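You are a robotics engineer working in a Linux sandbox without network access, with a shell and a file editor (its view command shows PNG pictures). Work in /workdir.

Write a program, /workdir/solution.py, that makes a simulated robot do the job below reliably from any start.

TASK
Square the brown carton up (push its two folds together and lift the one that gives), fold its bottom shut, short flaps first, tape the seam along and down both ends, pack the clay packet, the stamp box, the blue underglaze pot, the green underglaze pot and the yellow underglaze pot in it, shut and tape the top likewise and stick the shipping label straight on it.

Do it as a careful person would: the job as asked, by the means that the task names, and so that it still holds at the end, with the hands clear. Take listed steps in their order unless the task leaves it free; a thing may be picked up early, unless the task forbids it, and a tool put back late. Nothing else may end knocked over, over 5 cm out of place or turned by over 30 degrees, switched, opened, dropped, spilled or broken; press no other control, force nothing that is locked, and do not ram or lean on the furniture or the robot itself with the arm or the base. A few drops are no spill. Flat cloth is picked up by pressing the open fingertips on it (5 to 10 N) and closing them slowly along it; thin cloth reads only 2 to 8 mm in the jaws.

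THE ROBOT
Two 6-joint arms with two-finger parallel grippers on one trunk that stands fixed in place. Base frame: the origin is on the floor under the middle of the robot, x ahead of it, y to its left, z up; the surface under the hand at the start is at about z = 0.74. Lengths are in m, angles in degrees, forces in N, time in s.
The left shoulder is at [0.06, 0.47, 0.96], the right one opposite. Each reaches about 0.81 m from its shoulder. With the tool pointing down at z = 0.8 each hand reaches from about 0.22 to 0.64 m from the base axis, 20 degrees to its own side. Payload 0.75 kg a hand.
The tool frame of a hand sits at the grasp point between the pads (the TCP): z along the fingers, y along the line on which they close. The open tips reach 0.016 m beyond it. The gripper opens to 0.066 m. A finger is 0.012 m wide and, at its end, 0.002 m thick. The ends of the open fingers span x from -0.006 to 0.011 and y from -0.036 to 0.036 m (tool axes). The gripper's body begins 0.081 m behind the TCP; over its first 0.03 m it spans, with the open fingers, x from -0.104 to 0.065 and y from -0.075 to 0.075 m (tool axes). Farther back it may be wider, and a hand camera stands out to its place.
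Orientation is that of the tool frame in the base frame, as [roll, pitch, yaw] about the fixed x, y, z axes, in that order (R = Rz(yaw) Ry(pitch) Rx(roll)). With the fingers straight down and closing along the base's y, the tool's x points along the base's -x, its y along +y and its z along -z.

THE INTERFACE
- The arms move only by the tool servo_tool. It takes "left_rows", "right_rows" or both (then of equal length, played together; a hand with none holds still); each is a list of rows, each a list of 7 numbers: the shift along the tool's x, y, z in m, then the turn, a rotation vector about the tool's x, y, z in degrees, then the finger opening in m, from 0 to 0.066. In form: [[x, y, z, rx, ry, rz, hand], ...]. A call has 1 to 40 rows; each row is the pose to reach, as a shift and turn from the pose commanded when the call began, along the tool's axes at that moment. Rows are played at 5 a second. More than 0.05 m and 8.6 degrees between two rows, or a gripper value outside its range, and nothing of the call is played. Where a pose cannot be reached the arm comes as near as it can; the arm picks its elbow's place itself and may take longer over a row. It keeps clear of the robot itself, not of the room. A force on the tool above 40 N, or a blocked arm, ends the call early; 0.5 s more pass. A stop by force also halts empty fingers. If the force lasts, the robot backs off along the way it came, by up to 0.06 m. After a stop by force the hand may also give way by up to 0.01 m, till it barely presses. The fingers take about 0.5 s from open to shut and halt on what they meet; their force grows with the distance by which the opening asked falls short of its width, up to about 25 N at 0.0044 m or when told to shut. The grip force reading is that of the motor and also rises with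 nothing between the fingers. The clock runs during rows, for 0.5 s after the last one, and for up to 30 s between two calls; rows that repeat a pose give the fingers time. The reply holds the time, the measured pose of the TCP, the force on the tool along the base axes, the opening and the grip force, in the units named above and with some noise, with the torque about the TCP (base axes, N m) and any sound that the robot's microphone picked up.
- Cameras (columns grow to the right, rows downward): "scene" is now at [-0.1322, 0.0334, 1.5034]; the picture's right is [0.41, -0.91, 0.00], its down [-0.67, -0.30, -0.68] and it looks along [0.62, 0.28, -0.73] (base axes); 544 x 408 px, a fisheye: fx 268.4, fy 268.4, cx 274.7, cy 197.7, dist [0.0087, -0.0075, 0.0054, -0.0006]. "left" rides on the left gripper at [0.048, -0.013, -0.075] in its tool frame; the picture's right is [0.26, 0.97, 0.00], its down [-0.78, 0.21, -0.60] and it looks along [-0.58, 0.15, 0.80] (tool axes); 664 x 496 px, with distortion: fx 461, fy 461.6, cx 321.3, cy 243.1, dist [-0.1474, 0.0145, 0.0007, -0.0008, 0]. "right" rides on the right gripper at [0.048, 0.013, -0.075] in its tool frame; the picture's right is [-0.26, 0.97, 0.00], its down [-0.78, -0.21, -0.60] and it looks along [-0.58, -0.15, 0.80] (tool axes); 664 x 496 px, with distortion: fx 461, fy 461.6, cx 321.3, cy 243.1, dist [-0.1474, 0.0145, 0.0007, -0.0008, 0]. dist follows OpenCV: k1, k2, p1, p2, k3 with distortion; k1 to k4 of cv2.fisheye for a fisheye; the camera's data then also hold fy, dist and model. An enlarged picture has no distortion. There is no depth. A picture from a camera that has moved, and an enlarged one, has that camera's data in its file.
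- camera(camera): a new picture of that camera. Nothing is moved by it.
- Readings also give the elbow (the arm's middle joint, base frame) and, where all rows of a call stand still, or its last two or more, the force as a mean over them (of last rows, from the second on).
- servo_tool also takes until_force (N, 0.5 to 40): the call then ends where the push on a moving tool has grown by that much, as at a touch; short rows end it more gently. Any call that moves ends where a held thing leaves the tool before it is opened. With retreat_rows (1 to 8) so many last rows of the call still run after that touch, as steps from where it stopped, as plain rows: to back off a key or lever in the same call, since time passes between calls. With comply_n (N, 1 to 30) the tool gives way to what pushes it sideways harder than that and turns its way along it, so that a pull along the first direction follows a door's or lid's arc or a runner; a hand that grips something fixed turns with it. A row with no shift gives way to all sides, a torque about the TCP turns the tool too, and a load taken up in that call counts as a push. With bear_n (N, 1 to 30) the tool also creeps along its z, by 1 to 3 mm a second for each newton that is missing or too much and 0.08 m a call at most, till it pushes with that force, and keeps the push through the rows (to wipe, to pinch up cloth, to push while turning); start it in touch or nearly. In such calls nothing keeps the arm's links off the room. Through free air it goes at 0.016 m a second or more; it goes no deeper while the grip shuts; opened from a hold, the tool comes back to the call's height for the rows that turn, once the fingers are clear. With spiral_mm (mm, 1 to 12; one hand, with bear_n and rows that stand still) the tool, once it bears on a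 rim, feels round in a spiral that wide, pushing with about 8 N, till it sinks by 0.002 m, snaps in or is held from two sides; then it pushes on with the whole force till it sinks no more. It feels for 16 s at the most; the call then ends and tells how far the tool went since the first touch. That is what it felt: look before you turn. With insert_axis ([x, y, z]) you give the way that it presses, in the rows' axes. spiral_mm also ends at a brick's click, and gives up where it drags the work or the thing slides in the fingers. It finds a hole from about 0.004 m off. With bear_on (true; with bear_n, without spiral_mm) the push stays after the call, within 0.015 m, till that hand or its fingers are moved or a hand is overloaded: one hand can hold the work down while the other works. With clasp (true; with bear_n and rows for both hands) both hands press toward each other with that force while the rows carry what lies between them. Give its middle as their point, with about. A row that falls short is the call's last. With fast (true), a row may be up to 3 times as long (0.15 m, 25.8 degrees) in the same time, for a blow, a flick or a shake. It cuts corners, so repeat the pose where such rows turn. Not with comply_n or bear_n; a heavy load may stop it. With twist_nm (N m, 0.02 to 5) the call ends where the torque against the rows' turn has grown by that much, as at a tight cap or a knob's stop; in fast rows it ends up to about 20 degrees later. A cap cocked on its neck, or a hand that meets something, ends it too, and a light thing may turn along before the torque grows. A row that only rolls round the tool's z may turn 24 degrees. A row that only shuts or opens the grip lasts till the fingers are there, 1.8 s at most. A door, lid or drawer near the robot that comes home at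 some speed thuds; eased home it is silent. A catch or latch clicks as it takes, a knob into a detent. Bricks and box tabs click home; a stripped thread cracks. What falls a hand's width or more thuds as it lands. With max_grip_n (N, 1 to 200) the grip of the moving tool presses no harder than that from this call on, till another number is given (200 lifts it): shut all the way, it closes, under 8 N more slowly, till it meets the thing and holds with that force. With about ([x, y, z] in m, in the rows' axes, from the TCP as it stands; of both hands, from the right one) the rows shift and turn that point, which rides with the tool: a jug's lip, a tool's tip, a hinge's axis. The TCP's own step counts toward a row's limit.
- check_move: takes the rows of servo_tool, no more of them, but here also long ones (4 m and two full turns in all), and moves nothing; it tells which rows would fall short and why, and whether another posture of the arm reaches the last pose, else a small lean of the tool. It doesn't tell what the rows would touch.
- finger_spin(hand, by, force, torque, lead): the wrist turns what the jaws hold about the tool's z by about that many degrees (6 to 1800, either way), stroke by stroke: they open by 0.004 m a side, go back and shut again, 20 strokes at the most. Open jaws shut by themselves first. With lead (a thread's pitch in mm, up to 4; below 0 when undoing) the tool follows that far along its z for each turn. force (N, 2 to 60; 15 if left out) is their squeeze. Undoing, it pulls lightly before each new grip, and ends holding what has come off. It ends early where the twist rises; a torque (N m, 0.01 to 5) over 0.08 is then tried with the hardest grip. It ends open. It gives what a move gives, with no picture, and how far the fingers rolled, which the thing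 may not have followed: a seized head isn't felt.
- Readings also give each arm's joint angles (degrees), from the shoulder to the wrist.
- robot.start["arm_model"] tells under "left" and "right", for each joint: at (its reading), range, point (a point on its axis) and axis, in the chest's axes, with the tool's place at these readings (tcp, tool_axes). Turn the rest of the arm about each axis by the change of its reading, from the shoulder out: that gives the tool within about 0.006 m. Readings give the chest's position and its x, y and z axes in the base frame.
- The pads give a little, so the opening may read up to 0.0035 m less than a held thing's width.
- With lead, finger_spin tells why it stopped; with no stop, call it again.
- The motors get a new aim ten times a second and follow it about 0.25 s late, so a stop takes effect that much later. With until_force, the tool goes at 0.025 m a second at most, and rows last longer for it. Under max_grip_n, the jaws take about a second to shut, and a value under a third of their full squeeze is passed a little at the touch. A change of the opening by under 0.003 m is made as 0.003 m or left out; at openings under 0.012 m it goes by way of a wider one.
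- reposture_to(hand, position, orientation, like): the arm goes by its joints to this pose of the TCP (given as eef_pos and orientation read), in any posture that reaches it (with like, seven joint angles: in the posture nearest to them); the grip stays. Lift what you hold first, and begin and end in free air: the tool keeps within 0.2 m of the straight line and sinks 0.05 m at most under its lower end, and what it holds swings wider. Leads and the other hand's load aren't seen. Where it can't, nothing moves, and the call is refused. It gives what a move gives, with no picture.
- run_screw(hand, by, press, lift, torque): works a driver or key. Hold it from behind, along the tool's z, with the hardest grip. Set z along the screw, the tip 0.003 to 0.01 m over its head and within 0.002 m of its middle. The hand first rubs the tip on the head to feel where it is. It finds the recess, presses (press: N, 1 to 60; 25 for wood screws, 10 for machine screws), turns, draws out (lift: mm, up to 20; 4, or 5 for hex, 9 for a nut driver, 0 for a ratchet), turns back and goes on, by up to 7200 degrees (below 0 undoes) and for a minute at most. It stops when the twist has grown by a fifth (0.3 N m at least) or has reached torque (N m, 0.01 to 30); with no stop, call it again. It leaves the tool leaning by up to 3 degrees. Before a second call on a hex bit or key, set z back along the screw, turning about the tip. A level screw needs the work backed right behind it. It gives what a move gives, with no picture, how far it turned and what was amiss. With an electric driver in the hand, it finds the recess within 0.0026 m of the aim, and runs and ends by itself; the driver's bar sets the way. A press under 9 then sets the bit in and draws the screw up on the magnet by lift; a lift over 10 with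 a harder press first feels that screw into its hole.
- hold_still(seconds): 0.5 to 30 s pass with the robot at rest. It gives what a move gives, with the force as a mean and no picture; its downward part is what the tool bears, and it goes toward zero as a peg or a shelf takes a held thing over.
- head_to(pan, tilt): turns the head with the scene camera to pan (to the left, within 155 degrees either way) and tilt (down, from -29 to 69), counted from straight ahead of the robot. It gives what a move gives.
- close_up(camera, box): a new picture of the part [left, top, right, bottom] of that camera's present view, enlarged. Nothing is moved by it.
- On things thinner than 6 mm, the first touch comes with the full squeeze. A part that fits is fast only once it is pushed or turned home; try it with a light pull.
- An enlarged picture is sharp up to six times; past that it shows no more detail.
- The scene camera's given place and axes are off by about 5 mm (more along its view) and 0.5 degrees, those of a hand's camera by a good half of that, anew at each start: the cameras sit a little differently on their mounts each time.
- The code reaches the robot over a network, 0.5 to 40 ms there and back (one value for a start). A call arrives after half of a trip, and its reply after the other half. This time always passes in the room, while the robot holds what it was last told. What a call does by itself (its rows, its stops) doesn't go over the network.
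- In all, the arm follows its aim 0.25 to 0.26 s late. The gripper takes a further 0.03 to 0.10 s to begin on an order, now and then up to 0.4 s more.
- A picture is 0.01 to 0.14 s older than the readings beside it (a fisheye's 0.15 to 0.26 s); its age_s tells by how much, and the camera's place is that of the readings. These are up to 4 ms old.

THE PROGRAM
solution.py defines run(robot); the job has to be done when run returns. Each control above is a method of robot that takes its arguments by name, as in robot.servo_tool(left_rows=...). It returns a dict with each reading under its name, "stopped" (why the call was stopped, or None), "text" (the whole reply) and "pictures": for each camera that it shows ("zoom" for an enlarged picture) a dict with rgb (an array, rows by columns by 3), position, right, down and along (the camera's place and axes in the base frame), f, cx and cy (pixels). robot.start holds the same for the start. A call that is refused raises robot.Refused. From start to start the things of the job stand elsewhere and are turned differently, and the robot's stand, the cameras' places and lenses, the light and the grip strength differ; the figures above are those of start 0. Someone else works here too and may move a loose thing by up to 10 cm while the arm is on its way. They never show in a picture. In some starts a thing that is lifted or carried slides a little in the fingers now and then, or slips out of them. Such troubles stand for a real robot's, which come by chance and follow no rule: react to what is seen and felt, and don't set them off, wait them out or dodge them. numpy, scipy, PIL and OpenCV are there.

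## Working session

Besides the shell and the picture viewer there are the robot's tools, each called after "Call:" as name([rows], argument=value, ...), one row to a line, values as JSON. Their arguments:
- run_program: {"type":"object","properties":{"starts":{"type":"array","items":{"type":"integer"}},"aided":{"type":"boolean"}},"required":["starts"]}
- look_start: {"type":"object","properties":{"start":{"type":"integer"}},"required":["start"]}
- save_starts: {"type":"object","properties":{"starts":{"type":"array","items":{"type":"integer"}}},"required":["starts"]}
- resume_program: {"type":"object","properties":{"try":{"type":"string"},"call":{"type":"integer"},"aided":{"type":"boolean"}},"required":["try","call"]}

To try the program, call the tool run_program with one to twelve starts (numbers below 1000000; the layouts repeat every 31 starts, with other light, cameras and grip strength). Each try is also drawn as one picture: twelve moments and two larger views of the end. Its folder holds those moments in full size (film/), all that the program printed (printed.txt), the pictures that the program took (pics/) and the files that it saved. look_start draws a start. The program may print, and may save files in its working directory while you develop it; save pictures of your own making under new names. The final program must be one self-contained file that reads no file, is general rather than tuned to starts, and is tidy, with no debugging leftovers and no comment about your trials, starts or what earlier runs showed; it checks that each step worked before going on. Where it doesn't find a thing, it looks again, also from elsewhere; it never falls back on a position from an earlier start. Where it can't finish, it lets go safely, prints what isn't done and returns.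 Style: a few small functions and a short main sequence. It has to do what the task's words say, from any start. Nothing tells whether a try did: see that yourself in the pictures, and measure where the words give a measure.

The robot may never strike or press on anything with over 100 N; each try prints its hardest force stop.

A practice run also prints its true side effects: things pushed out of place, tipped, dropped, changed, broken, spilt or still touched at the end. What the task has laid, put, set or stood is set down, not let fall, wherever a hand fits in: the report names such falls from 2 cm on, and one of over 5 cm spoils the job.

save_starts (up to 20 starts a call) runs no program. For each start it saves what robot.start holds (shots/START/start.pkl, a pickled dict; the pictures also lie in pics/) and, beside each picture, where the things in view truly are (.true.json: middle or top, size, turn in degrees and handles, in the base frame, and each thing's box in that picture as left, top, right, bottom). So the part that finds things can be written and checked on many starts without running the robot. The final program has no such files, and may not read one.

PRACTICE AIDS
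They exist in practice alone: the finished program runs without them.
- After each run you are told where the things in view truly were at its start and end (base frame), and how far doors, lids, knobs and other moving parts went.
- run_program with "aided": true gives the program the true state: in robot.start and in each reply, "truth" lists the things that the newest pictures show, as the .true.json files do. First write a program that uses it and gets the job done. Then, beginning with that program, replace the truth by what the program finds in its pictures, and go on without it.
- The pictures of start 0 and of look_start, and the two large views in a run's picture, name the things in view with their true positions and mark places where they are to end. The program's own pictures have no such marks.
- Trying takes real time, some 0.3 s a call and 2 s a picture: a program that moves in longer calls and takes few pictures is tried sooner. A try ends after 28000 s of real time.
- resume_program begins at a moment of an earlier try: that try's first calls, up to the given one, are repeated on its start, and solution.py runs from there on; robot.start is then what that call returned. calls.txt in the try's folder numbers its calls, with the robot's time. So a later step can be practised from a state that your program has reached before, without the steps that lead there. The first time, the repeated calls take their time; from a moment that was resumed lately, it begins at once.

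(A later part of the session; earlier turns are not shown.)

```bash
cd /workdir; cat dev/p2_flat.py dev/p2_moves.py dev/p3_flaps.py
```

```text
# ---------------------------------------------------------------- the lying carton

def together(steps):
    return {arm: [step[arm] for step in steps] for arm in steps[0]}


def on_flat(flat, spot):
    return level(flat.p + rot(Z, flat.yaw) @ spot, FLAT.points[0, 2])


def slide_flat(bot, flat, goal, spots):
    """Press the fingertips on {arm: spot of the carton} and slide it to goal."""
    def ways(share, force, rise=0.0):
        at = Place(flat.p + (goal.p - flat.p + np.clip((goal.p - flat.p) / 2, -0.006, 0.006)) * share, flat.yaw + (goal.yaw - flat.yaw) * share)
        return {arm: arm.touch(on_flat(at, spot) + Z * rise, frame(-Z, x=level(arm.shoulder - on_flat(at, spot))), 0.02, -Z * force)
                for arm, spot in spots.items()}

    bot.swing(ways(0, 0, 0.14))
    bot.fly(ways(0, 0, 0.025))
    bot.move(together([ways(share, 8) for share in np.linspace(0, 1, 9)]), 0.07)
    bot.fly(together([ways(1, 0), ways(1, 0, 0.14)]))


def bring_flat_in(bot, bench):
    """Slide the flat carton to where both hands reach its folds, clear of the feeder and the tape gun."""
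    x = max(bench.near + 0.035, np.clip(bench.label.p[0] - 0.225, 0.33, max(0.38, bench.near + 0.07)))
    hub, handle = (bench.gun.p + rot(Z, bench.gun.yaw) @ part for part in (HUB, HANDLE))
    goal = Place(vec(x, max(-0.13, hub[1] + 0.34, handle[1] + 0.29), TABLE), -90)
    for _ in range(5):
        bot.rest(*bot.arms)
        flat = bench.see_flat()
        log(bot.n, 'flat', mm(flat.p - goal.p), round(flat.yaw))
        if abs(flat.p - goal.p)[0] < 0.01 and abs(flat.p - goal.p)[1] < 0.025 and abs(flat.yaw - goal.yaw) < 7:
            return

        def effort(arm, spot):
            points = [on_flat(at, spot) for at in (flat, goal)]
            return max(norm((p - arm.shoulder)[:2]) + (p[0] < bench.near + 0.02) for p in points)

        spots = {arm: min((vec(-x * arm.sign, y, 0) for x, y in product((0.14, 0.1), (-0.08, 0, 0.08))), key=lambda spot: effort(arm, spot))
                 for arm in bot.arms}
        if max(effort(*choice) for choice in spots.items()) < 0.67:
            slide_flat(bot, flat, goal, spots)
        else:
            slide_flat(bot, flat, goal._replace(yaw=flat.yaw), {bot.right: ZERO})
    raise Failure('the flat carton cannot be slid into place')


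class Folds:
    """The poses of both hands on the lying carton: the left one stops the left fold, the right one takes the right fold round."""

    def __init__(self, bot, tube):
        self.left, self.right, self.u = bot.left, bot.right, heading(tube.yaw)
        self.stop, self.foot = tube.p - self.u * 0.113 + Z * 0.002, tube.p + self.u * LENGTH / 2 + Z * BOARD

    def wall(self, angle, radius=WIDTH):
        return (self.u * cos(angle) + Z * sin(angle)) * radius

    def side_by_side(self, angle, push):
        R = frame(sloped(-self.u, 54), x=-Z)
        return at_tip(self.foot + self.wall(angle) + R @ X * 0.006, R, 0.05, push)

    def astride(self, angle, push):
        """The fold in the jaws, which open as it does."""
        slope, opening = np.interp(angle, (84, 100, 135), (42, 56, 68)), np.interp(angle, (42, 60, 88, 100), (0.022, 0.034, 0.054, OPEN))
        R, steep = frame(sloped(-self.u, slope), x=np.cross(self.u, Z)), max(angle, slope)
        depth = opening * cos(slope) / sin(steep) - BOARD / np.tan(np.radians(steep / 2))
        tip = self.foot + self.wall(angle) - self.wall(steep, depth) + self.wall(steep - 90, BOARD)
        return at_tip(tip, R, opening, push, across=-opening / 2 * np.sign(R[2, 1]))

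    def ways(self, hold, angle, force=0, down=0, out=0, up=0):
        along = unit(self.u * LENGTH + self.wall(angle))
        R = frame(sloped(self.u, np.interp(angle, (11, 43, 85), (65, 58, 43))), x=np.cross(self.u, Z))
        ways = {self.left: at_tip(self.stop, R, 0, self.u * force - Z * min(3, max(down, force / 6))), self.right: hold(angle, -along * force - Z * down)}
        return {arm: way._replace(p=way.p - self.u * out * arm.sign + Z * up) for arm, way in ways.items()}

    def felt(self, direction):
        """Take over from the hands where the flat carton's folds are in that direction."""
        missed = [direction * ((arm.p - way.p) @ direction) for arm, way in self.ways(self.side_by_side, 2).items()]
        self.stop, self.foot = self.stop + missed[0], self.foot + missed[1]


def lift_fold(bot, folds):
    """Push the folds together, with the fingertips on the table, and lift the right one."""
    ways = partial(folds.ways, folds.side_by_side)
    bot.swing(ways(2, out=0.03, up=0.12))
    bot.fly(ways(2, out=0.025, up=0.025), 0.1)
    bot.move(ways(2, 0, 3, out=0.025, up=-0.002), 0.04)
    folds.felt(Z)
    bot.move(ways(2, 7, 2), 0.04)
    folds.felt(folds.u)
    bot.move(ways(2, 18, 2), 0.04)
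    bot.move(together([ways(*pose) for pose in ((7, 18), (13, 16), (25, 11), (45, 7), (62, 5), (82, 4))]), 0.05)
    bot.call('hold_still', seconds=2)
    bot.fly(together([ways(60, out=0.04, up=0.01), ways(60, out=0.07, up=0.13)]), 0.1)


def overfold(bot, folds, start, seconds):
    """Take the lifted fold and press the carton over as far as it goes, so that it springs back to square."""
    left, right = bot.arms
    ways = partial(folds.ways, folds.astride)

    def wide(pose):
        return {left: pose[left], right: pose[right]._replace(grip=OPEN)}

    bot.swing(wide(ways(start, out=0.04, up=0.13)))
    bot.fly(wide(ways(start, out=0.035, up=0.02)), 0.1)
    bot.move(together([{left: ways(start, out=0.015)[left], right: wide(ways(start))[right]}] + [ways(start, force) for force in (0, 1, 2, 3)]), 0.04)
    bot.move(together([ways(angle, 4, np.interp(angle, (84, 96), (0, 7))) for angle in (*np.linspace(start, 60, 4), 70, 80, 88, 96)]), 0.05)
    bot.angles()
    bot.move({left: ways(96, out=0.05)[left], right: folds.astride(99, -folds.u * 2 - Z * 9)}, 0.08)
    bot.move({left: ways(96, out=0.15, up=0.1)[left], right: [folds.astride(angle, -folds.u * 2 - Z * down) for angle, down in ((101, 8), (110, 5), (122, 3), (135, 3))]}, 0.08)
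    bot.move({right: Way(push=-Z * 14)})
    bot.call('hold_still', seconds=seconds)
    bot.move({right: [folds.astride(angle, -Z * down) for angle, down in ((133, 3), (120, 2), (108, 2), (98, 1))]
              + [wide(ways(98, out=0.02 + gap, up=gap))[right] for gap in (0.015, 0.08)]}, 0.07)


def open_carton(bot, bench):
    """Lift the fold, and fold the carton over till it stays square by itself."""
    for _ in range(6):
        if not bench.tube or bench.tube.angle < 18:
            bring_flat_in(bot, bench)
            bench.tube = Tube(bench.flat.p - heading(bench.flat.yaw) * (WIDTH / 2 + 0.01), bench.flat.yaw, 33)
            lift_fold(bot, Folds(bot, bench.tube))
            bench.see_tube(vec(0.003, 0.008, 2, 1.5))
        else:
            overfold(bot, Folds(bot, bench.tube), bench.tube.angle, 5)
            bench.tube = bench.tube._replace(p=bench.tube.p + heading(bench.tube.yaw) * 0.01, angle=91)
            if bench.see_tube(vec(0.005, 0.008, 2, 3)).angle > 82:
                return
    raise Failure('the carton does not open')


def stand_up(bot, bench):
    """Pinch the upper bottom flap, draw the carton nearer and tip it over its far end, so that it stands bottom up."""
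    right, tube, depth = bot.right, bench.tube, WIDTH + 0.005
    ahead, across = heading(tube.yaw + 90), heading(tube.yaw)

    def way(edge, tilt, slope, grip=0, out=ZERO):
        hinge = edge - sloped(ahead, tilt) * 0.187 + sloped(ahead, tilt - 90) * depth
        return Way(hinge - sloped(ahead, slope) * 0.05 + out, frame(sloped(ahead, slope), x=across), grip)

    start = tube.p + ahead * 0.131 + across * WIDTH * cos(tube.angle)
    end = start - ahead * (start[0] + depth / 2 - bench.station(0).top[0] - 0.01)
    before = way(start, 0, 25, OPEN, -sloped(ahead, 25) * 0.06 - Z * 0.035)
    bot.swing({right: before._replace(p=before.p + Z * 0.1)})
    bot.fly({right: before}, 0.1)
    bot.move({right: [way(start, 0, 25, grip, -Z * down) for grip, down in ((OPEN, 0.018), (0.04, 0.01), (0.02, 0), (0, 0), (0, 0), (0, 0), (0, 0))]}, 0.05)
    bot.move({right: [way(start, 15, 40), way((start + end) / 2, 24, 52), way(end, 27, 52)]})
    bot.angles()
    bot.move({right: [way(end, tilt, slope, 0, -Z * down) for tilt, slope, down in
                      ((35, 54, 0.007), (45, 57, 0.009), (60, 59, 0.009), (75, 60, 0.006), (90, 60, 0))]})
    bot.move({right: [Way(grip=0.04), Way()]})
    bot.fly({right: right.touch(right.goal.p - right.goal.R @ Z * 0.07, right.goal.R)})
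    bench.box = box_at(level(end + ahead * depth / 2, BOTTOM_UP), tube.yaw + 180)


# ---------------------------------------------------------------- moving the upright carton

DIAGONAL, SLANT = 0.1383, 34.7
CLASP_DEPTH = 0.066


def along_short_flaps(bot, box, angle, radius, opening, lift=0):
    """Each hand along a short flap that leans outward by angle, the flap between its jaws."""
    ways = {}
    for arm in bot.arms:
        along = Z * cos(angle) + np.cross(Z, box.s) * arm.sign * sin(angle)
        aslant = 0.27 if arm is bot.right else 0
        R = frame(box.s * aslant - along, x=-box.s)
        ways[arm] = arm.touch(box.top - Z * 0.004 + box.t * arm.sign * LENGTH / 2 + along * radius + R @ Z * TIP, R, opening, Z * lift)
    return ways


def only(arms, ways):
    return {arm: ways[arm] for arm in arms}


def pinch_short_flaps(bot, arms, box, angle):
    bot.swing(only(arms, along_short_flaps(bot, box, angle, 0.14, OPEN)))
    bot.fly(only(arms, along_short_flaps(bot, box, angle, 0.055, OPEN)), 0.1)
    bot.move({arm: [Way(grip=grip) for grip in (0.045, 0.03, 0.02, 0.012, 0, 0, 0)] for arm in arms})


def bend_short_flaps(bot, box, start, end):
    bot.move(together([along_short_flaps(bot, box, angle, 0.055, 0) for angle in np.linspace(start, end, 6)]), 0.06)


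def carry(bot, box, goal, angle, lift=0.5):
    """Move the carton, and shear it, by its pinched short flaps."""
    turns = [wrap(azimuth(b) - azimuth(a)) for a, b in zip(box[1:3], goal[1:3])]
    path = [Box(box.top + (goal.top - box.top) * k + Z * 0.003, rot(Z, turns[0] * k) @ box.t, rot(Z, turns[1] * k) @ box.s) for k in np.linspace(0, 1, 7)]
    bot.move(together([along_short_flaps(bot, at, angle, 0.055, 0, lift) for at in path] + [along_short_flaps(bot, goal, angle, 0.055, 0)]), 0.06)


def let_go_of_short_flaps(bot, arms, box, angle):
    bot.move(only(arms, together([along_short_flaps(bot, box, angle, radius, opening)
                                  for radius, opening in ((0.055, 0.02), (0.055, 0.04), (0.055, 0.06), (0.14, 0.06))])), 0.1)


def skew(box):
    """By how much the short walls are turned from square."""
    return wrap(azimuth(box.s) - azimuth(box.t) + 90)


def near_to(box, goal):
    return norm(box.top - goal.top) < 0.02 and abs(wrap(azimuth(box.t) - azimuth(goal.t))) < 4 and abs(skew(box)) < 6.5


def bring_to(bot, bench, goal, long):
    """Stand the open carton at goal."""
    for _ in range(4):
        if near_to(bench.see_box(long, 0), goal):
            return
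        pinch_short_flaps(bot, bot.arms, bench.box, 0)
        carry(bot, bench.box, goal, 0, 0.5 if bench.goods else 2)
        let_go_of_short_flaps(bot, bot.arms, goal, 0)
        bench.box = goal
    raise Failure('the carton cannot be moved into place')


def clasp(bot, centre, direction, roll, force=0, gap=0.0, tilt=6):
    """The open jaws astride two opposite corners; at roll 0 the cameras are up, at -180 down."""
    ways = {}
    for arm in bot.arms:
        out = heading(direction) * arm.sign
        R = rot(np.cross(out, Z), tilt) @ rot(heading(direction), roll) @ frame(-out, x=Z)
        ways[arm] = at_tip(centre + out * (DIAGONAL - 0.02 + gap), R, 0.04, -out * force)
    return ways


def turn_over(bot, bench):
    """Clasp the carton by two corners, lift it, roll it over and set it on its bottom."""
    box = bench.see_box(90, 90)
    centre, direction = box.top - Z * CLASP_DEPTH, azimuth(box.t) - SLANT
    air = vec(max(0.38, bench.near + 0.06), -0.04, 0.99)
    end = level(air, TABLE + CLASP_DEPTH + 0.008)
    bot.swing(clasp(bot, centre + Z * 0.08, direction, 12, 0, 0.07))
    bot.fly(clasp(bot, centre, direction, 12, 0, 0.05))
    bot.move(clasp(bot, centre, direction, 12, 15), 0.04)
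    log('   clasp', *bot.arms); bot.angles()
    bot.move(together([clasp(bot, *pose, 15) for pose in ((centre + Z * 0.04, direction, 12), (air, 100, 12), (air, 100, -78), (air, 100, -168), (end + Z * 0.03, 100, -168))]))
    log('   turned', *bot.arms); bot.angles()
    bot.move(clasp(bot, end, 100, -168, 15), 0.04)
    log('   set', *bot.arms); bot.angles()
    bot.fly(together([clasp(bot, end, 100, -168), clasp(bot, end + Z * 0.01, 100, -168, 0, 0.05), clasp(bot, end + Z * 0.12, 100, -168, 0, 0.07, 30)]), 0.1)
    bench.box = box_at(level(air, TOP_UP), 75)


# ---------------------------------------------------------------- the flaps

def hook(arm, hinge, way, angle, radius, R, opening, force, gap):
    """The jaws astride a flap that is bent toward way by angle, the hind fingertip gap behind its middle."""
    behind = Z * sin(angle) - way * cos(angle)
    ahead = R[:, 1] * np.sign(R[:, 1] @ way)
    tip = hinge + (Z * cos(angle) + way * sin(angle)) * radius + behind * gap
    return arm.touch(tip + ahead * opening / 2, R, opening, -behind * force)


def on_short_flaps(bot, box, angle, radius, slope, opening, force=0, gap=0.004):
    hinge = box.top - Z * 0.004 + box.s * 0.008
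    return {arm: hook(arm, hinge + box.t * arm.sign * LENGTH / 2, -box.t * arm.sign, angle, radius,
                      rot(box.t, -6) @ frame(sloped(-box.t * arm.sign, slope), x=-box.s), opening, force, gap)
            for arm in bot.arms}


def astride_long_flaps(bot, box, angle, radius, roll, opening, gap=0.0, force=0):
    return {arm: hook(arm, box.top + box.s * arm.sign * WIDTH / 2 + box.t * 0.05, box.s * arm.sign, angle, radius,
                      rot(np.cross(Z, box.s), roll * arm.sign) @ frame(sloped(-box.t * arm.sign, slope), x=box.t * arm.sign), opening, force, gap)
            for arm, slope in zip(bot.arms, (66, 80))}


def outside_long_flap(arm, box, angle, radius, force=0):
    """The left hand's shut fingers on the far flap; the right hand faces the near one, its fingers side by side."""
    along, behind = (Z * cos(a) - box.s * arm.sign * sin(a) for a in (angle, angle - 90))
    if arm.sign > 0:
        R, opening = rot(np.cross(Z, box.s), np.interp(angle, (-10, 40), (25, 0))) @ frame(sloped(-box.t, 63), x=box.t), 0
    else:
        R, opening = frame(sloped(box.s, 56), x=-Z), 0.06
    return arm.touch(box.top + box.t * 0.005 + box.s * arm.sign * WIDTH / 2 + along * radius + behind * 0.006, R, opening, -behind * force)


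def spread_long_flaps(bot, box, wide):
    """Pinch both long flaps and bend them outward; to spread them wide, press them on with the inner fingers."""
    ways = partial(astride_long_flaps, bot, box)
    bot.swing(ways(0, 0.125, 0, 0.06, 0.03))
    bot.fly(ways(0, 0.042, 0, 0.06, 0.03), 0.1)
    bot.move(together([ways(0, 0.042, 0, opening, opening / 2) for opening in (0.04, 0.025, 0.012, 0, 0, 0)]
                      + [ways(angle, 0.042, angle, 0) for angle in (12, 24, 36, 36, 36)]), 0.06)
    bot.snap(); bot.st(box); log('  ', *bot.arms); bot.zoom(box.top, .25)
    if wide:
        bot.move(together([ways(*pose) for pose in ((36, 0.045, 30, 0.02, 0, 2), (40, 0.052, 15, 0.048, 0, 5), (60, 0.055, 0, 0.048, 0, 5),
                                                    (82, 0.055, 0, 0.048, 0, 6), (106, 0.052, 0, 0.048, 0, 6))]), 0.06)
        bot.call('hold_still', seconds=5)
        bot.snap(); bot.st(box); log('  ', *bot.arms); bot.zoom(box.top, .25)
        back = ((80, 0.055, 0, 0.05, 0.006, 3), (52, 0.056, 0, 0.05, 0.018), (30, 0.125, 0, 0.05, 0.018))
    else:
        back = ((18, 0.042, 18, 0), (16, 0.042, 16, 0.03, 0.015), (16, 0.042, 16, 0.06, 0.03), (12, 0.125, 12, 0.06, 0.03))
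    bot.fly(together([ways(*pose) for pose in back]), 0.1)


def fold_short_flaps(bot, box):
    """Fold both short flaps far into the carton and hold them till they spring back no farther than level."""
    bot.swing(on_short_flaps(bot, box, 0, 0.125, 75, 0.06, gap=0.032))
    bot.fly(on_short_flaps(bot, box, 0, 0.052, 75, 0.06, gap=0.032))
    bot.move(together([on_short_flaps(bot, box, *pose) for pose in
                       ((0, 0.054, 72, 0.046, 0, 0.018), (0, 0.054, 70, 0.046, 1), (30, 0.054, 64, 0.046, 2), (55, 0.054, 60, 0.046, 2),
                        (75, 0.052, 60, 0.044, 2), (92, 0.046, 64, 0.02, 3), (120, 0.04, 76, 0.014, 3), (145, 0.038, 86, 0.014, 4), (170, 0.038, 94, 0.014, 6))]), 0.06)
    bot.call('hold_still', seconds=8)
    bot.angles(); bot.zoom(box.top, .25)
    bot.move(together([on_short_flaps(bot, box, angle, radius, slope, 0.014, 0, 0.012) for angle, radius, slope in
                       ((140, 0.038, 86), (105, 0.035, 76), (40, 0.06, 72), (10, 0.125, 72))]))


def bear(bot, box, ways, force):
    """Go to ways(force), with more force for as long as the soft left arm is pushed back. The force that it took."""
    for _ in range(4):
        bot.move(ways(force), 0.05)
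        bot.snap(); bot.st(box, force)
        if (bot.left.p - bot.left.goal.p) @ box.s < 0.009:
            break
        force += 2
    return force


def fold_long_flaps(bot, box):
    """Get under both long flaps from outside. The left hand backs the carton at the far flap's hinge while the near flap is shut."""
    left, right = bot.arms
    far, near = (partial(outside_long_flap, arm, box) for arm in bot.arms)
    start, back = min(0, *box.flaps[::2]) - 25, partial(far, -10, 0.02 if box.flaps[0] < 15 else -0.008)
    outside = {left: far(min(start, -60), 0.104), right: near(min(start, -60), 0.104)}
    bot.swing({arm: way._replace(p=level(way.p, box.top[2] + 0.125)) for arm, way in outside.items()})
    bot.fly(outside, 0.1)
    bot.move({left: [far(start, 0.06), far(-15, 0.056, 1), back(1)], right: [near(start, 0.06), near(-15, 0.057, 1)]}, 0.06)
    force = 7
    for angle in (12, 38):
        force = bear(bot, box, lambda f: {left: back(f), right: near(angle, 0.057, 6)}, force)
    bot.move({left: [back(force * 0.6), back(0), far(-15, 0.056)], right: [near(62, 0.053, 5), near(92, 0.046, 11)]}, 0.05)
    force = 5
    for angle in (10, 35, 60):
        force = bear(bot, box, lambda f: {left: far(angle, 0.057, f)}, force + 1)
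    bot.move({left: far(92, 0.052, 9)}, 0.05)
    bot.snap(); bot.st(box)
    bot.call('hold_still', seconds=6)
    bot.move({left: [far(75, 0.05), far(35, 0.055), far(0, 0.12)]})


def hold_long_flaps(bot, box):
    """The left hand comes down astride the seam and holds both flaps shut; the right one is then free."""
    left, right = bot.arms
    R = frame(sloped(-box.t, 56), x=box.t)
    ways = [hook(left, box.top + box.s * WIDTH / 2 + box.t * 0.08, -box.s, angle, radius, R, 0.048, force, gap)
            for angle, radius, force, gap in ((20, 0.11, 0, 0.01), (40, 0.056, 0, 0.01), (65, 0.052, 1, 0.004), (90, 0.051, 5, 0.004), (90, 0.051, 11, 0.004))]
    bot.fly({left: ways[0]})
    bot.fly({left: ways[1]}, 0.08)
    bot.move({left: ways[2:]}, 0.05)
    bot.fly({right: [Way(push=ZERO), Way(right.goal.p + Z * 0.02), Way(right.goal.p - box.s * 0.12 + Z * 0.1)]})


def flare(bot, bench):
    """Take the open carton to where the left hand reaches into it, and bend its flaps out of the way."""
    box, goal = bench.see_box(0, 0), bench.packing_place()
    pinch_short_flaps(bot, bot.arms, box, 0)
    carry(bot, box, goal, 0)
    bend_short_flaps(bot, goal, 0, 85)
    bot.call('hold_still', seconds=5)
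    bend_short_flaps(bot, goal, 85, 50)
    let_go_of_short_flaps(bot, bot.arms, goal, 50)
    bench.box = goal
    spread_long_flaps(bot, bench.see_box(0, -50), wide=True)


def bring_back(bot, bench):
    """Raise the short flaps again and take the full carton to the station."""
    box, goal = bench.see_box(-58, -50), bench.station(TOP_UP)
    pinch_short_flaps(bot, bot.arms, box, 50)
    bend_short_flaps(bot, box, 50, 0)
    carry(bot, box, goal, 0, 2)
    let_go_of_short_flaps(bot, bot.arms, goal, 0)
    bench.box = goal


def shut_short_flaps(bot, bench):
    for _ in range(3):
        fold_short_flaps(bot, bench.box)
        if min(bench.see_box(bench.box.flaps[::2], 92).flaps[1::2]) > 78:
            return
    raise Failure('the short flaps do not stay down')


def shut_long_flaps(bot, bench):
    """Fold the long flaps, which the left hand goes on holding."""
    for _ in range(3):
        fold_long_flaps(bot, bench.box)
        box = bench.see_box((55, 90), 90, free=())
        if box.flaps[0] > 25 and box.flaps[2] > 72 and (bot.right.tip() - box.top) @ box.s > -0.055:
            hold_long_flaps(bot, box)
            if min(bench.see_box(90, 90, free=[bot.right]).flaps[::2]) > 76:
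                return
        bench.see_box(np.minimum(bench.box.flaps[::2], 50), 92)
    raise Failure('the long flaps do not shut')
```

```bash
cd /workdir; cat dev/p4_tape.py dev/p5_items.py dev/p6_label.py dev/full.py
```

```text
# ---------------------------------------------------------------- the tape gun

NOSE, GUN_MIDDLE = vec(0.195, 0, -0.029), vec(0.058, 0.01, 0)
PIVOT = 36
GUN_GRIP = Way(vec(0, 0, -0.002), frame(sloped(X, 90 - PIVOT), x=X))


def with_gun(point, place, axes, grip=0, push=None, held=GUN_GRIP):
    """The waypoint that brings that point of the gun to place."""
    return Way(place + axes @ (held.p - point), axes @ held.R, grip, push)


def on_its_nose(grip_point, yaw, tilt, grip=0, push=None):
    """The gun tipped up from where it lies. Up to PIVOT it turns between the fingers of the upright hand."""
    way = with_gun(NOSE, grip_point + rot(Z, yaw) @ NOSE, rot(Z, yaw) @ rot(Y, tilt), grip, push)
    return way._replace(R=rot(Z, yaw) @ rot(Y, max(tilt, PIVOT)) @ GUN_GRIP.R)


def tipping_place(arm, gun):
    """Where, drawn back and turned as little as can be, the wrist can tip the gun up."""
    for change, back in sorted(product(range(-20, 21), np.arange(0, 0.17, 0.02)), key=lambda pair: abs(pair[0]) + 150 * pair[1]):
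        place = Place(gun.p - heading(gun.yaw) * back, gun.yaw + change)
        ways = [on_its_nose(gun.p, place.yaw, 0), on_its_nose(*place[:2], 0), on_its_nose(*place[:2], PIVOT), raised(place)]
        joints = [arm.solve(*way[:2]) for way in ways]
        if all(q is not None and q[2] > 32 and q[4] > 0 and abs(q[5]) < 170 and abs(q[5] - joints[0][5]) < 90 for q in joints):
            return place
    raise Failure('the tape gun is out of reach')


def raised(place):
    way = on_its_nose(*place[:2], 50)
    return way._replace(p=way.p + Z * 0.08 - heading(place.yaw) * 0.03, push=ZERO)


def gun_aloft(box):
    return with_gun(GUN_GRIP.p, vec(0.4, -0.4, 1.14), rot(Z, azimuth(box.t) + 90) @ rot(Y, 55))


def grip_gun(bot, bench):
    """Take the handle lightly. Where the gun lies and where it is to be tipped up."""
    right, gun = bot.right, bench.see_gun()
    for _ in range(5):
        place = tipping_place(right, gun)
        log('   gun', mm(gun.p), round(gun.yaw), mm(place.p - gun.p), round(place.yaw - gun.yaw))
        way = on_its_nose(gun.p, place.yaw, 0, 0.056)
        bot.swing({right: right.touch(way.p + Z * 0.12, way.R, 0.056)})
        bot.fly({right: way._replace(p=way.p + Z * 0.055)})
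        if bot.move({right: way}, 0.05, until_force=20) and bot.move({right: [Way(grip=0)] * 7}, max_grip_n=12) and 0.018 < right.width < 0.031:
            log('   gun grip', right)
            return gun, place
        let_go(bot, right, 0.056, way.p[2] + 0.12)
        bot.rest(right)
        gun = bench.see_gun()
    raise Failure('the tape gun cannot be picked up')


def take_gun(bot, place, box):
    right = bot.right
    bot.move({right: [on_its_nose(*place[:2], tilt, 0, Z * 2.5) for tilt in (1, 12, 24, PIVOT)]}, 0.06)
    bot.move({right: [Way()] * 4}, max_grip_n=200)
    right.hold(4.5, *(GUN_GRIP.R.T @ (point - GUN_GRIP.p) for point in (GUN_MIDDLE, ROLLER)))
    bot.fly({right: raised(place)}, 0.1)
    bot.swing({right: gun_aloft(box)})


def put_gun_back(bot, gun, place, box):
    right = bot.right
    bot.fly({right: gun_aloft(box)})
    bot.swing({right: raised(place)})
    bot.move({right: on_its_nose(*place[:2], PIVOT, 0, -Z * 2)}, 0.06)
    right.hold(0, ZERO, ZERO)
    bot.move({right: [on_its_nose(*place[:2], tilt, 0, -Z * 2) for tilt in (PIVOT, PIVOT, PIVOT, 24, 12, 0, 0)]
              + [on_its_nose(gun.p, place.yaw, 0, 0, ZERO)]}, 0.06, max_grip_n=12)
    bot.move({right: [Way(grip=0.05)] * 3}, max_grip_n=200)
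    bot.fly({right: right.touch(right.goal.p + Z * 0.12, right.goal.R)})


class Roller:
    """Steers the gun's roller in the carton's axes: along the seam, across it and up."""

    def __init__(self, bot, box):
        self.bot, self.arm, self.top = bot, bot.right, box.top
        self.axes = np.column_stack([box.t, box.s, Z])
        self.held, self.drift, self.last = GUN_GRIP, 0.0, None

    def felt(self):
        return (self.arm.p + self.arm.R @ self.arm.lever - self.top) @ self.axes

    def way(self, along, up, pitch, ahead=0, down=0):
        """The handle is raised by pitch from the way that the gun rolls. Where the arm's reach needs it, the gun leans or is less pitched."""
        t, s, _ = self.axes.T
        for ease in np.linspace(0, 1, 60):
            angle = np.interp(ease, (0.3, 1), (pitch, 80))
            axes = frame(-s, x=-t * cos(angle) - Z * sin(angle)) @ rot(Y, min(12, 40 * ease))
            way = with_gun(ROLLER, self.top + self.axes @ (along, -self.drift, up), axes, 0, t * ahead - Z * down, self.held)
            if norm(way.p - way.R @ Z * HAND - self.arm.shoulder) < 0.592:
                break
        return way

    def go(self, *poses, speed=0.045):
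        """Roll through these poses; what the arm then misses the seam by is made up for in the next ones."""
        for pose in poses:
            if not self.bot.move({self.arm: [self.way(*pose)]}, speed):
                raise Failure('the tape gun is stuck')
            rep(self.bot, Box(self.top, *self.axes.T[:2]), mm(pose[:2]) + ' ' + ii(pose[2:]))
        self.drift += 0.8 * self.felt()[1]

    def see(self, on_top):
        """Measure how the gun really hangs from the hand; on the carton's top, the roller's height is known."""
        arm, held = self.arm, self.held
        axes = arm.R @ held.R.T
        origin = arm.p - axes @ held.p
        origin, axes = self.bot.find('tape gun', lambda picture: find_held_gun(picture, origin, axes, held.p), origin + axes @ X * 0.11, 0.135)
        if on_top:
            ray = origin + axes @ ROLLER - self.bot.scene['position']
            log('   ray', mm([(self.top[2] + 0.012 - (origin + axes @ ROLLER)[2])]))
            origin = origin + ray * (self.top[2] + 0.012 - (origin + axes @ ROLLER)[2]) / ray[2]
        self.held = Way(axes.T @ (arm.p - origin), axes.T @ arm.R)
        arm.lever = self.held.R.T @ (ROLLER - self.held.p)
        log(self.bot.n, 'seen', mm(self.felt()), 'held', mm(self.held.p - GUN_GRIP.p), ii(rotvec(GUN_GRIP.R @ self.held.R.T)))


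def roll_tape(bot, box):
    """Up the far end, along the seam and down the near end, the left hand keeping the carton shut and in place."""
    left, right = bot.arms
    roller = Roller(bot, box)
    bot.fly({right: roller.way(-0.1, 0.06, 110)}, 0.12)
    for _ in range(2):
        roller.see(False)
        roller.go((-0.11, 0.05, 110))
    roller.go((-0.155, 0.04, 115), (-0.155, -0.042, 132), speed=0.1)
    roller.go((-0.128, -0.04, 132, 11))
    roller.go((-0.128, -0.005, 128, 11), (-0.128, 0.008, 122, 4), (-0.12, 0.03, 116, 1), (-0.088, 0.026, 108), (-0.088, 0.012, 105, 1, 11))
    roller.see(True)
    roller.go((-0.06, 0.012, 96, 1, 11))
    roller.go((-0.01, 0.012, 82, 1, 11))
    slant = frame(sloped(rot(Z, -54) @ -box.t, 48), x=-X)
    bot.fly({left: [Way(push=ZERO), Way(left.goal.p + Z * 0.03 + box.t * 0.02), Way(left.goal.p + Z * 0.05 + box.t * 0.06 + box.s * 0.12),
                    left.touch(box.top + box.s * 0.16 + Z * 0.05, slant, 0)]})
    roller.see(True)
    roller.go((0.04, 0.012, 64, 1, 11))
    roller.go((0.075, 0.012, 46, 1, 11), (0.097, 0.012, 36, 0, 9))
    spot = box.top - box.t * 0.03 + box.s * 0.03
    bot.fly({left: left.touch(spot + Z * 0.04, slant)})
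    bot.move({left: left.touch(spot + Z * 0.003, slant, 0, -Z * 15)}, 0.04)
    roller.go((0.112, 0.012, 32, 0, 6), (0.116, 0.012, 30, 0, 1), (0.14, 0.008, 28), (0.14, -0.018, 24), (0.127, -0.018, 23, -8), (0.127, -0.04, 23, -8))
    roller.go((0.127, -0.04, 45, -7), (0.127, -0.04, 60, -5))
    roller.go((0.17, -0.04, 60), (0.17, 0.07, 75), speed=0.1)
    bot.fly({left: [Way(push=ZERO), Way(left.goal.p + Z * 0.03), Way(left.goal.p + Z * 0.1 + Y * 0.15)]})


def tape(bot, bench):
    gun, place = grip_gun(bot, bench)
    take_gun(bot, place, bench.box)
    box = bench.box._replace(top=bench.box.top + Z * BOARD)
    roll_tape(bot, box)
    put_gun_back(bot, gun, place, box)
    far_view(bot, box)


# ---------------------------------------------------------------- the goods

CARRY_HEIGHT, PARKED = TABLE + 0.14, 0.345

# The way of each just over the carton's floor (along the seam, across it); it pushes the one before to the end wall.
# The flat goods lie at the ends, so that the short flaps have room to fold in.
PACKING = {'stamp box': [(-0.042, 0.004)], 'clay packet': [(0.028, 0.004), (-0.028, 0.004), (0.05, 0.004)],
           'yellow pot': [(-0.018, 0.004), (0.034, 0.004), (-0.016, 0.004), (-0.016, 0.047)],
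           'blue pot': [(-0.004, -0.025), (-0.016, -0.047)], 'green pot': [(0.02, 0.001)]}


# Points on the outside of the open hand (tool axes): the fingers, the rail and the two cameras.
HAND_POINTS = np.array([(x, y * side, z) for side in (1, -1) for x, y, z in (
    (0, 0.036, 0.016), (0, 0.046, -0.012), (0, 0.056, -0.04), (0.02, 0.075, -0.07), (-0.02, 0.075, -0.07), (0.065, 0.025, -0.063), (-0.104, 0.025, -0.096))])

# How a hand takes one of the goods: its closing line turned from the good's width, its lean about that line, and its roll.
Grasp = namedtuple('Grasp', 'arm twist lean roll')


def grasp_way(grasp, name, place, grip=None):
    toward = azimuth(place.p - grasp.arm.shoulder)
    closing = heading(toward + 90 + wrap(place.yaw + grasp.twist - toward - 90, 180))
    R = rot(closing, grasp.lean) @ rot(np.cross(Z, closing), grasp.roll) @ frame(-Z, closing)
    return Way(level(place.p, TABLE + GOODS[name].grasp), R, grip)


def within_reach(arm, way):
    return arm.reaches(way) and arm.reaches(way._replace(p=level(way.p, CARRY_HEIGHT)))


def choose_grasp(bench, name, arms):
    """The most upright grasp that is within reach and keeps clear of the neighbours."""
    place, blocks, pot = bench.goods[name], bench.blocks(name), name.endswith('pot')

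    def awkwardness(g):
        return abs(g.lean) + 3 * abs(g.roll) + (0 if pot else 1.5 * abs(g.twist)) + 35 * arms.index(g.arm)

    options = product(arms, range(-90, 90, 15) if pot else range(-16, 17, 8), range(-40, 41, 5), [0] if pot else range(-16, 17, 4))
    best, lowest = None, np.inf
    for grasp in sorted(map(Grasp._make, options), key=awkwardness):
        if awkwardness(grasp) > lowest:
            break
        way = grasp_way(grasp, name, place)
        if within_reach(grasp.arm, way):
            cost = awkwardness(grasp) + 3000 * max(0, 0.012 - clearance(way.p + HAND_POINTS @ way.R.T, blocks)) + 2 * abs(way.R[0, 1])
            if cost < lowest:
                best, lowest = grasp, cost
    if best is None:
        raise Failure(f'the {name} is out of reach')
    return best


def travel(bot, arm, way, height):
    """Up to that height, and on it to over way."""
    if arm.goal.p[2] < height - 0.005:
        bot.fly({arm: arm.touch(level(arm.goal.p, height) + arm.goal.R @ Z * TIP, arm.goal.R)})
    bot.swing({arm: way._replace(p=level(way.p, height))})


def holds(arm, name):
    return -0.008 < arm.width - GOODS[name].width < 0.005


def try_pick(bot, bench, name, grasp, height):
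    """Look at the good from close by, take it and lift it."""
    arm, kind, place = grasp.arm, GOODS[name], bench.goods[name]
    way = grasp_way(grasp, name, place, OPEN)
    travel(bot, arm, way, height)
    bot.fly({arm: Way(way.p - way.R @ vec(-0.012, 0, 0.04) + Z * abs(way.R[2, 0]) * 0.03)})
    seen = fit_good(bot.picture(arm), name, [place], 0.02, 10)
    log('   seen', name, grasp[1:], seen and (mm(seen.p - place.p), round(seen.yaw - place.yaw), round(seen.score, 2)))
    if not seen:
        return False
    way = Way(level(seen.p, way.p[2]), rot(Z, seen.yaw - place.yaw) @ way.R)
    bot.fly({arm: way._replace(p=way.p - way.R @ Z * 0.04)}, 0.1)
    if not bot.move({arm: way}, 0.06) or norm(arm.p - way.p) > 0.009:
        log('   off', arm)
        return False
    bot.move({arm: [Way(grip=0)] * 6}, max_grip_n=18)
    log('   grip', name, arm.width)
    if not holds(arm, name):
        return False
    arm.hold(kind.weight, ZERO, ZERO)
    drawn = way.p - way.R @ Z * 0.04
    return bot.move({arm: [Way(drawn), Way(level(drawn, height))]}, 0.12) and holds(arm, name)


def let_go(bot, arm, opening, height):
    arm.hold(0, ZERO, ZERO)
    bot.move({arm: [Way(grip=opening)] * 3}, max_grip_n=200)
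    bot.fly({arm: arm.touch(level(arm.goal.p, height) + arm.goal.R @ Z * TIP, arm.goal.R, None, ZERO)}, 0.12)


def pick(bot, bench, name, arms, height):
    for _ in range(4):
        grasp = choose_grasp(bench, name, arms)
        if try_pick(bot, bench, name, grasp, height):
            return grasp
        let_go(bot, grasp.arm, OPEN, height)
        bot.rest(grasp.arm)
        bench.see_good(name)
    raise Failure(f'the {name} cannot be picked up')


def set_down(bot, arm, name, point, height):
    for _ in range(3):
        if bot.move({arm: Way(point - Z * 0.002)}, 0.04, until_force=14) or arm.p[2] < point[2] + 0.013:
            break
    log('   down', arm)
    let_go(bot, arm, GOODS[name].width + 0.008, height)


def look_for_dropped(bot, bench, name):
    for arm in bot.arms:
        if arm.weight:
            bench.goods[name] = Place(level(arm.p, TABLE), azimuth(arm.R[:, 1]))
            let_go(bot, arm, OPEN, max(arm.p[2], TOP_UP + 0.12))
            bot.rest(arm)
    bench.see_good(name)


def parking_spots(bench):
    """Along the near edge, to the left of where the carton will be handled."""
    for y in (0.54, 0.45, 0.36):
        near = max(0.275, bench.near + (0.035 if y < bench.left + 0.04 else -0.08))
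        far = bench.near + (0.25 if y < bench.left + 0.12 else 0.19 if y < bench.left + 0.2 else 0.13)
        yield from (vec(x, y, TABLE) for x in np.arange(near, far, 0.01))


def handover_spots(bench):
    """Beside the flat carton, the nearest to the left arm first."""
    spots = [vec(x, y, TABLE) for x in np.arange(bench.near + 0.05, 0.56, 0.02) for y in np.arange(-0.14, 0.16, 0.02)]
    flat = Block(bench.flat.p, bench.flat.yaw, 0.38, 0.26, 0.01)
    return sorted((p for p in spots if clearance(p, [flat]) > 0.05), key=lambda p: norm(p - bench.bot.left.shoulder))


def choose_spot(bench, name, grasp, held):
    """A free spot, and the waypoint that stands the good on it."""
    arm, kind, blocks = grasp.arm, GOODS[name], bench.blocks(name)
    room = np.array([(x * 0.053, y * (kind.length / 2 + 0.015), 0.01) for x, y in product(np.linspace(-1, 1, 7), repeat=2)])
    upright = rot(held[:, 1] * (1, 1, 0), grasp.lean) @ frame(-Z, held[:, 1])
    parking = product((90, -90, 0, 180), parking_spots(bench)) if arm.sign > 0 else []
    nearer = ((azimuth(held[:, 1]) + turn, spot) for spot in handover_spots(bench) for turn in (0, 20, -20, 40, -40))
    for yaw, spot in chain(parking, nearer):
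        way = Way(level(spot, TABLE + kind.grasp), rot(Z, yaw - azimuth(held[:, 1])) @ upright)
        if within_reach(arm, way) and clearance(spot + room @ rot(Z, -yaw), blocks) > 0:
            return Place(spot, yaw), way
    raise Failure(f'there is no room for the {name}')


def shift(bot, bench, name):
    """Carry one of the goods to a parking spot, or with the right hand to where the left one reaches it."""
    grasp = pick(bot, bench, name, bot.arms, CARRY_HEIGHT)
    arm = grasp.arm
    place, way = choose_spot(bench, name, grasp, arm.goal.R)
    travel(bot, arm, way, CARRY_HEIGHT)
    bot.fly({arm: Way(way.p + Z * 0.02)}, 0.1)
    set_down(bot, arm, name, way.p, CARRY_HEIGHT)
    bench.goods[name] = place
    if place.p[1] < PARKED:
        bot.rest(arm)
        bench.see_good(name)


def clear_the_table(bot, bench):
    """Stand the goods aside, the nearest to the left arm first."""
    for _ in range(12):
        waiting = [name for name, place in bench.goods.items() if place.p[1] < PARKED]
        if not waiting:
            return
        name = min(waiting, key=lambda name: norm(bench.goods[name].p - bot.left.shoulder))
        try:
            shift(bot, bench, name)
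        except Dropped:
            look_for_dropped(bot, bench, name)
    raise Failure('the goods cannot be stood aside')


def pack(bot, bench, name, box):
    left, height = bot.left, box.top[2] + 0.12
    bench.see_good(name)
    pick(bot, bench, name, [left], height)
    path = [level(box.top + box.t * t + box.s * s, TABLE + 0.01 + GOODS[name].grasp) for t, s in PACKING[name]]
    travel(bot, left, Way(path[0], frame(-Z, x=-box.s if PACKING[name][0][1] > 0 else box.s)), height)
    bot.fly({left: Way(path[0] + Z * 0.07)}, 0.12)
    bot.move({left: [Way(point + Z * 0.02) for point in path]}, 0.05)
    log('   in', left)
    set_down(bot, left, name, path[-1], height)
    del bench.goods[name]


def pack_all(bot, bench):
    pinch_short_flaps(bot, [bot.right], bench.see_box(-58, -50), 50)
    for name in [name for name in PACKING for _ in range(3)]:
        try:
            if name in bench.goods:
                pack(bot, bench, name, bench.see_box(-58, -50, free=()))
        except Dropped:
            look_for_dropped(bot, bench, name)
    if bench.goods:
        raise Failure('the goods keep slipping')
    let_go_of_short_flaps(bot, [bot.right], bench.box, 50)


# ---------------------------------------------------------------- the label

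PINCH = vec(-0.043, 0, 0)


def at_label(point, yaw, slope, grip=None, turn=-30):
    """The left fingertips at point, on the near end of a label that points along yaw and down by slope."""
    return at_tip(point, rot(Z, yaw) @ rot(Y, slope) @ frame(heading(turn), x=heading(turn - 90)), grip)


def take_label(bot, bench):
    left, label = bot.left, bench.see_label()
    point, back = level(label.p, LABEL_LEVEL) + rot(Z, label.yaw) @ PINCH, -heading(label.yaw - 30)
    bot.swing({left: at_label(point + back * 0.04 + Z * 0.13, label.yaw, 25, 0.03)})
    bot.fly({left: at_label(point + back * 0.04 + Z * 0.008, label.yaw, 25)}, 0.1)
    bot.picture(left); bot.zoom(point, .1); lab(bot)
    bot.move({left: at_label(point + Z * 0.002, label.yaw, 25)}, 0.04)
    bot.picture(left); bot.zoom(point, .1); lab(bot)
    bot.move({left: [Way(grip=grip) for grip in (0.02, 0.012, 0, 0, 0, 0)]})
    bot.picture(left); bot.zoom(point, .1); lab(bot)
    bot.move({left: at_label(point + Z * 0.04 - heading(label.yaw) * 0.01, label.yaw, 25)}, 0.04)
    bot.picture(left); bot.zoom(point, .12); lab(bot)
    bot.move({left: at_label(point + Z * 0.14 - heading(label.yaw) * 0.03, label.yaw, 25)}, 0.06)
    bot.picture(left); bot.zoom(point + Z * .1, .12); lab(bot)


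def stick_label(bot, bench):
    box = bench.see_box(90, 90)
    take_label(bot, bench)
    left, yaw = bot.left, azimuth(-box.t)
    point = box.top + box.s * 0.03 + rot(Z, yaw) @ PINCH
    bot.fly({left: at_label(point + Z * 0.1, yaw, 25)}, 0.1)
    bot.picture(left); bot.zoom(point + Z * .05, .14); lab(bot)
STEPS=[('clear',clear_the_table),('open',open_carton),('stand',stand_up),('bring',lambda b,B:bring_to(b,B,B.station(BOTTOM_UP),0)),
 ('spread',lambda b,B:(spread_long_flaps(b,B.box,False),bring_to(b,B,B.station(BOTTOM_UP),-15))),('short',shut_short_flaps),('long',shut_long_flaps),('tape',tape),('flip',turn_over),('flare',flare),('pack',pack_all),
 ('back',lambda b,B:(bring_back(b,B),bring_to(b,B,B.station(TOP_UP),-58))),('short2',shut_short_flaps),('long2',shut_long_flaps),('tape2',tape),('label',stick_label)]
def main(b):
    b.quiet=True; B=b.bench=b.bench or Bench(b); names=[n for n,_ in STEPS]
    for n,f in STEPS[names.index(FIRST or b.mem.get('step','clear')):names.index(LAST or names[-1])+1]:
        b.mem['step']=n; log('##',n,b.n); f(b,B)
```

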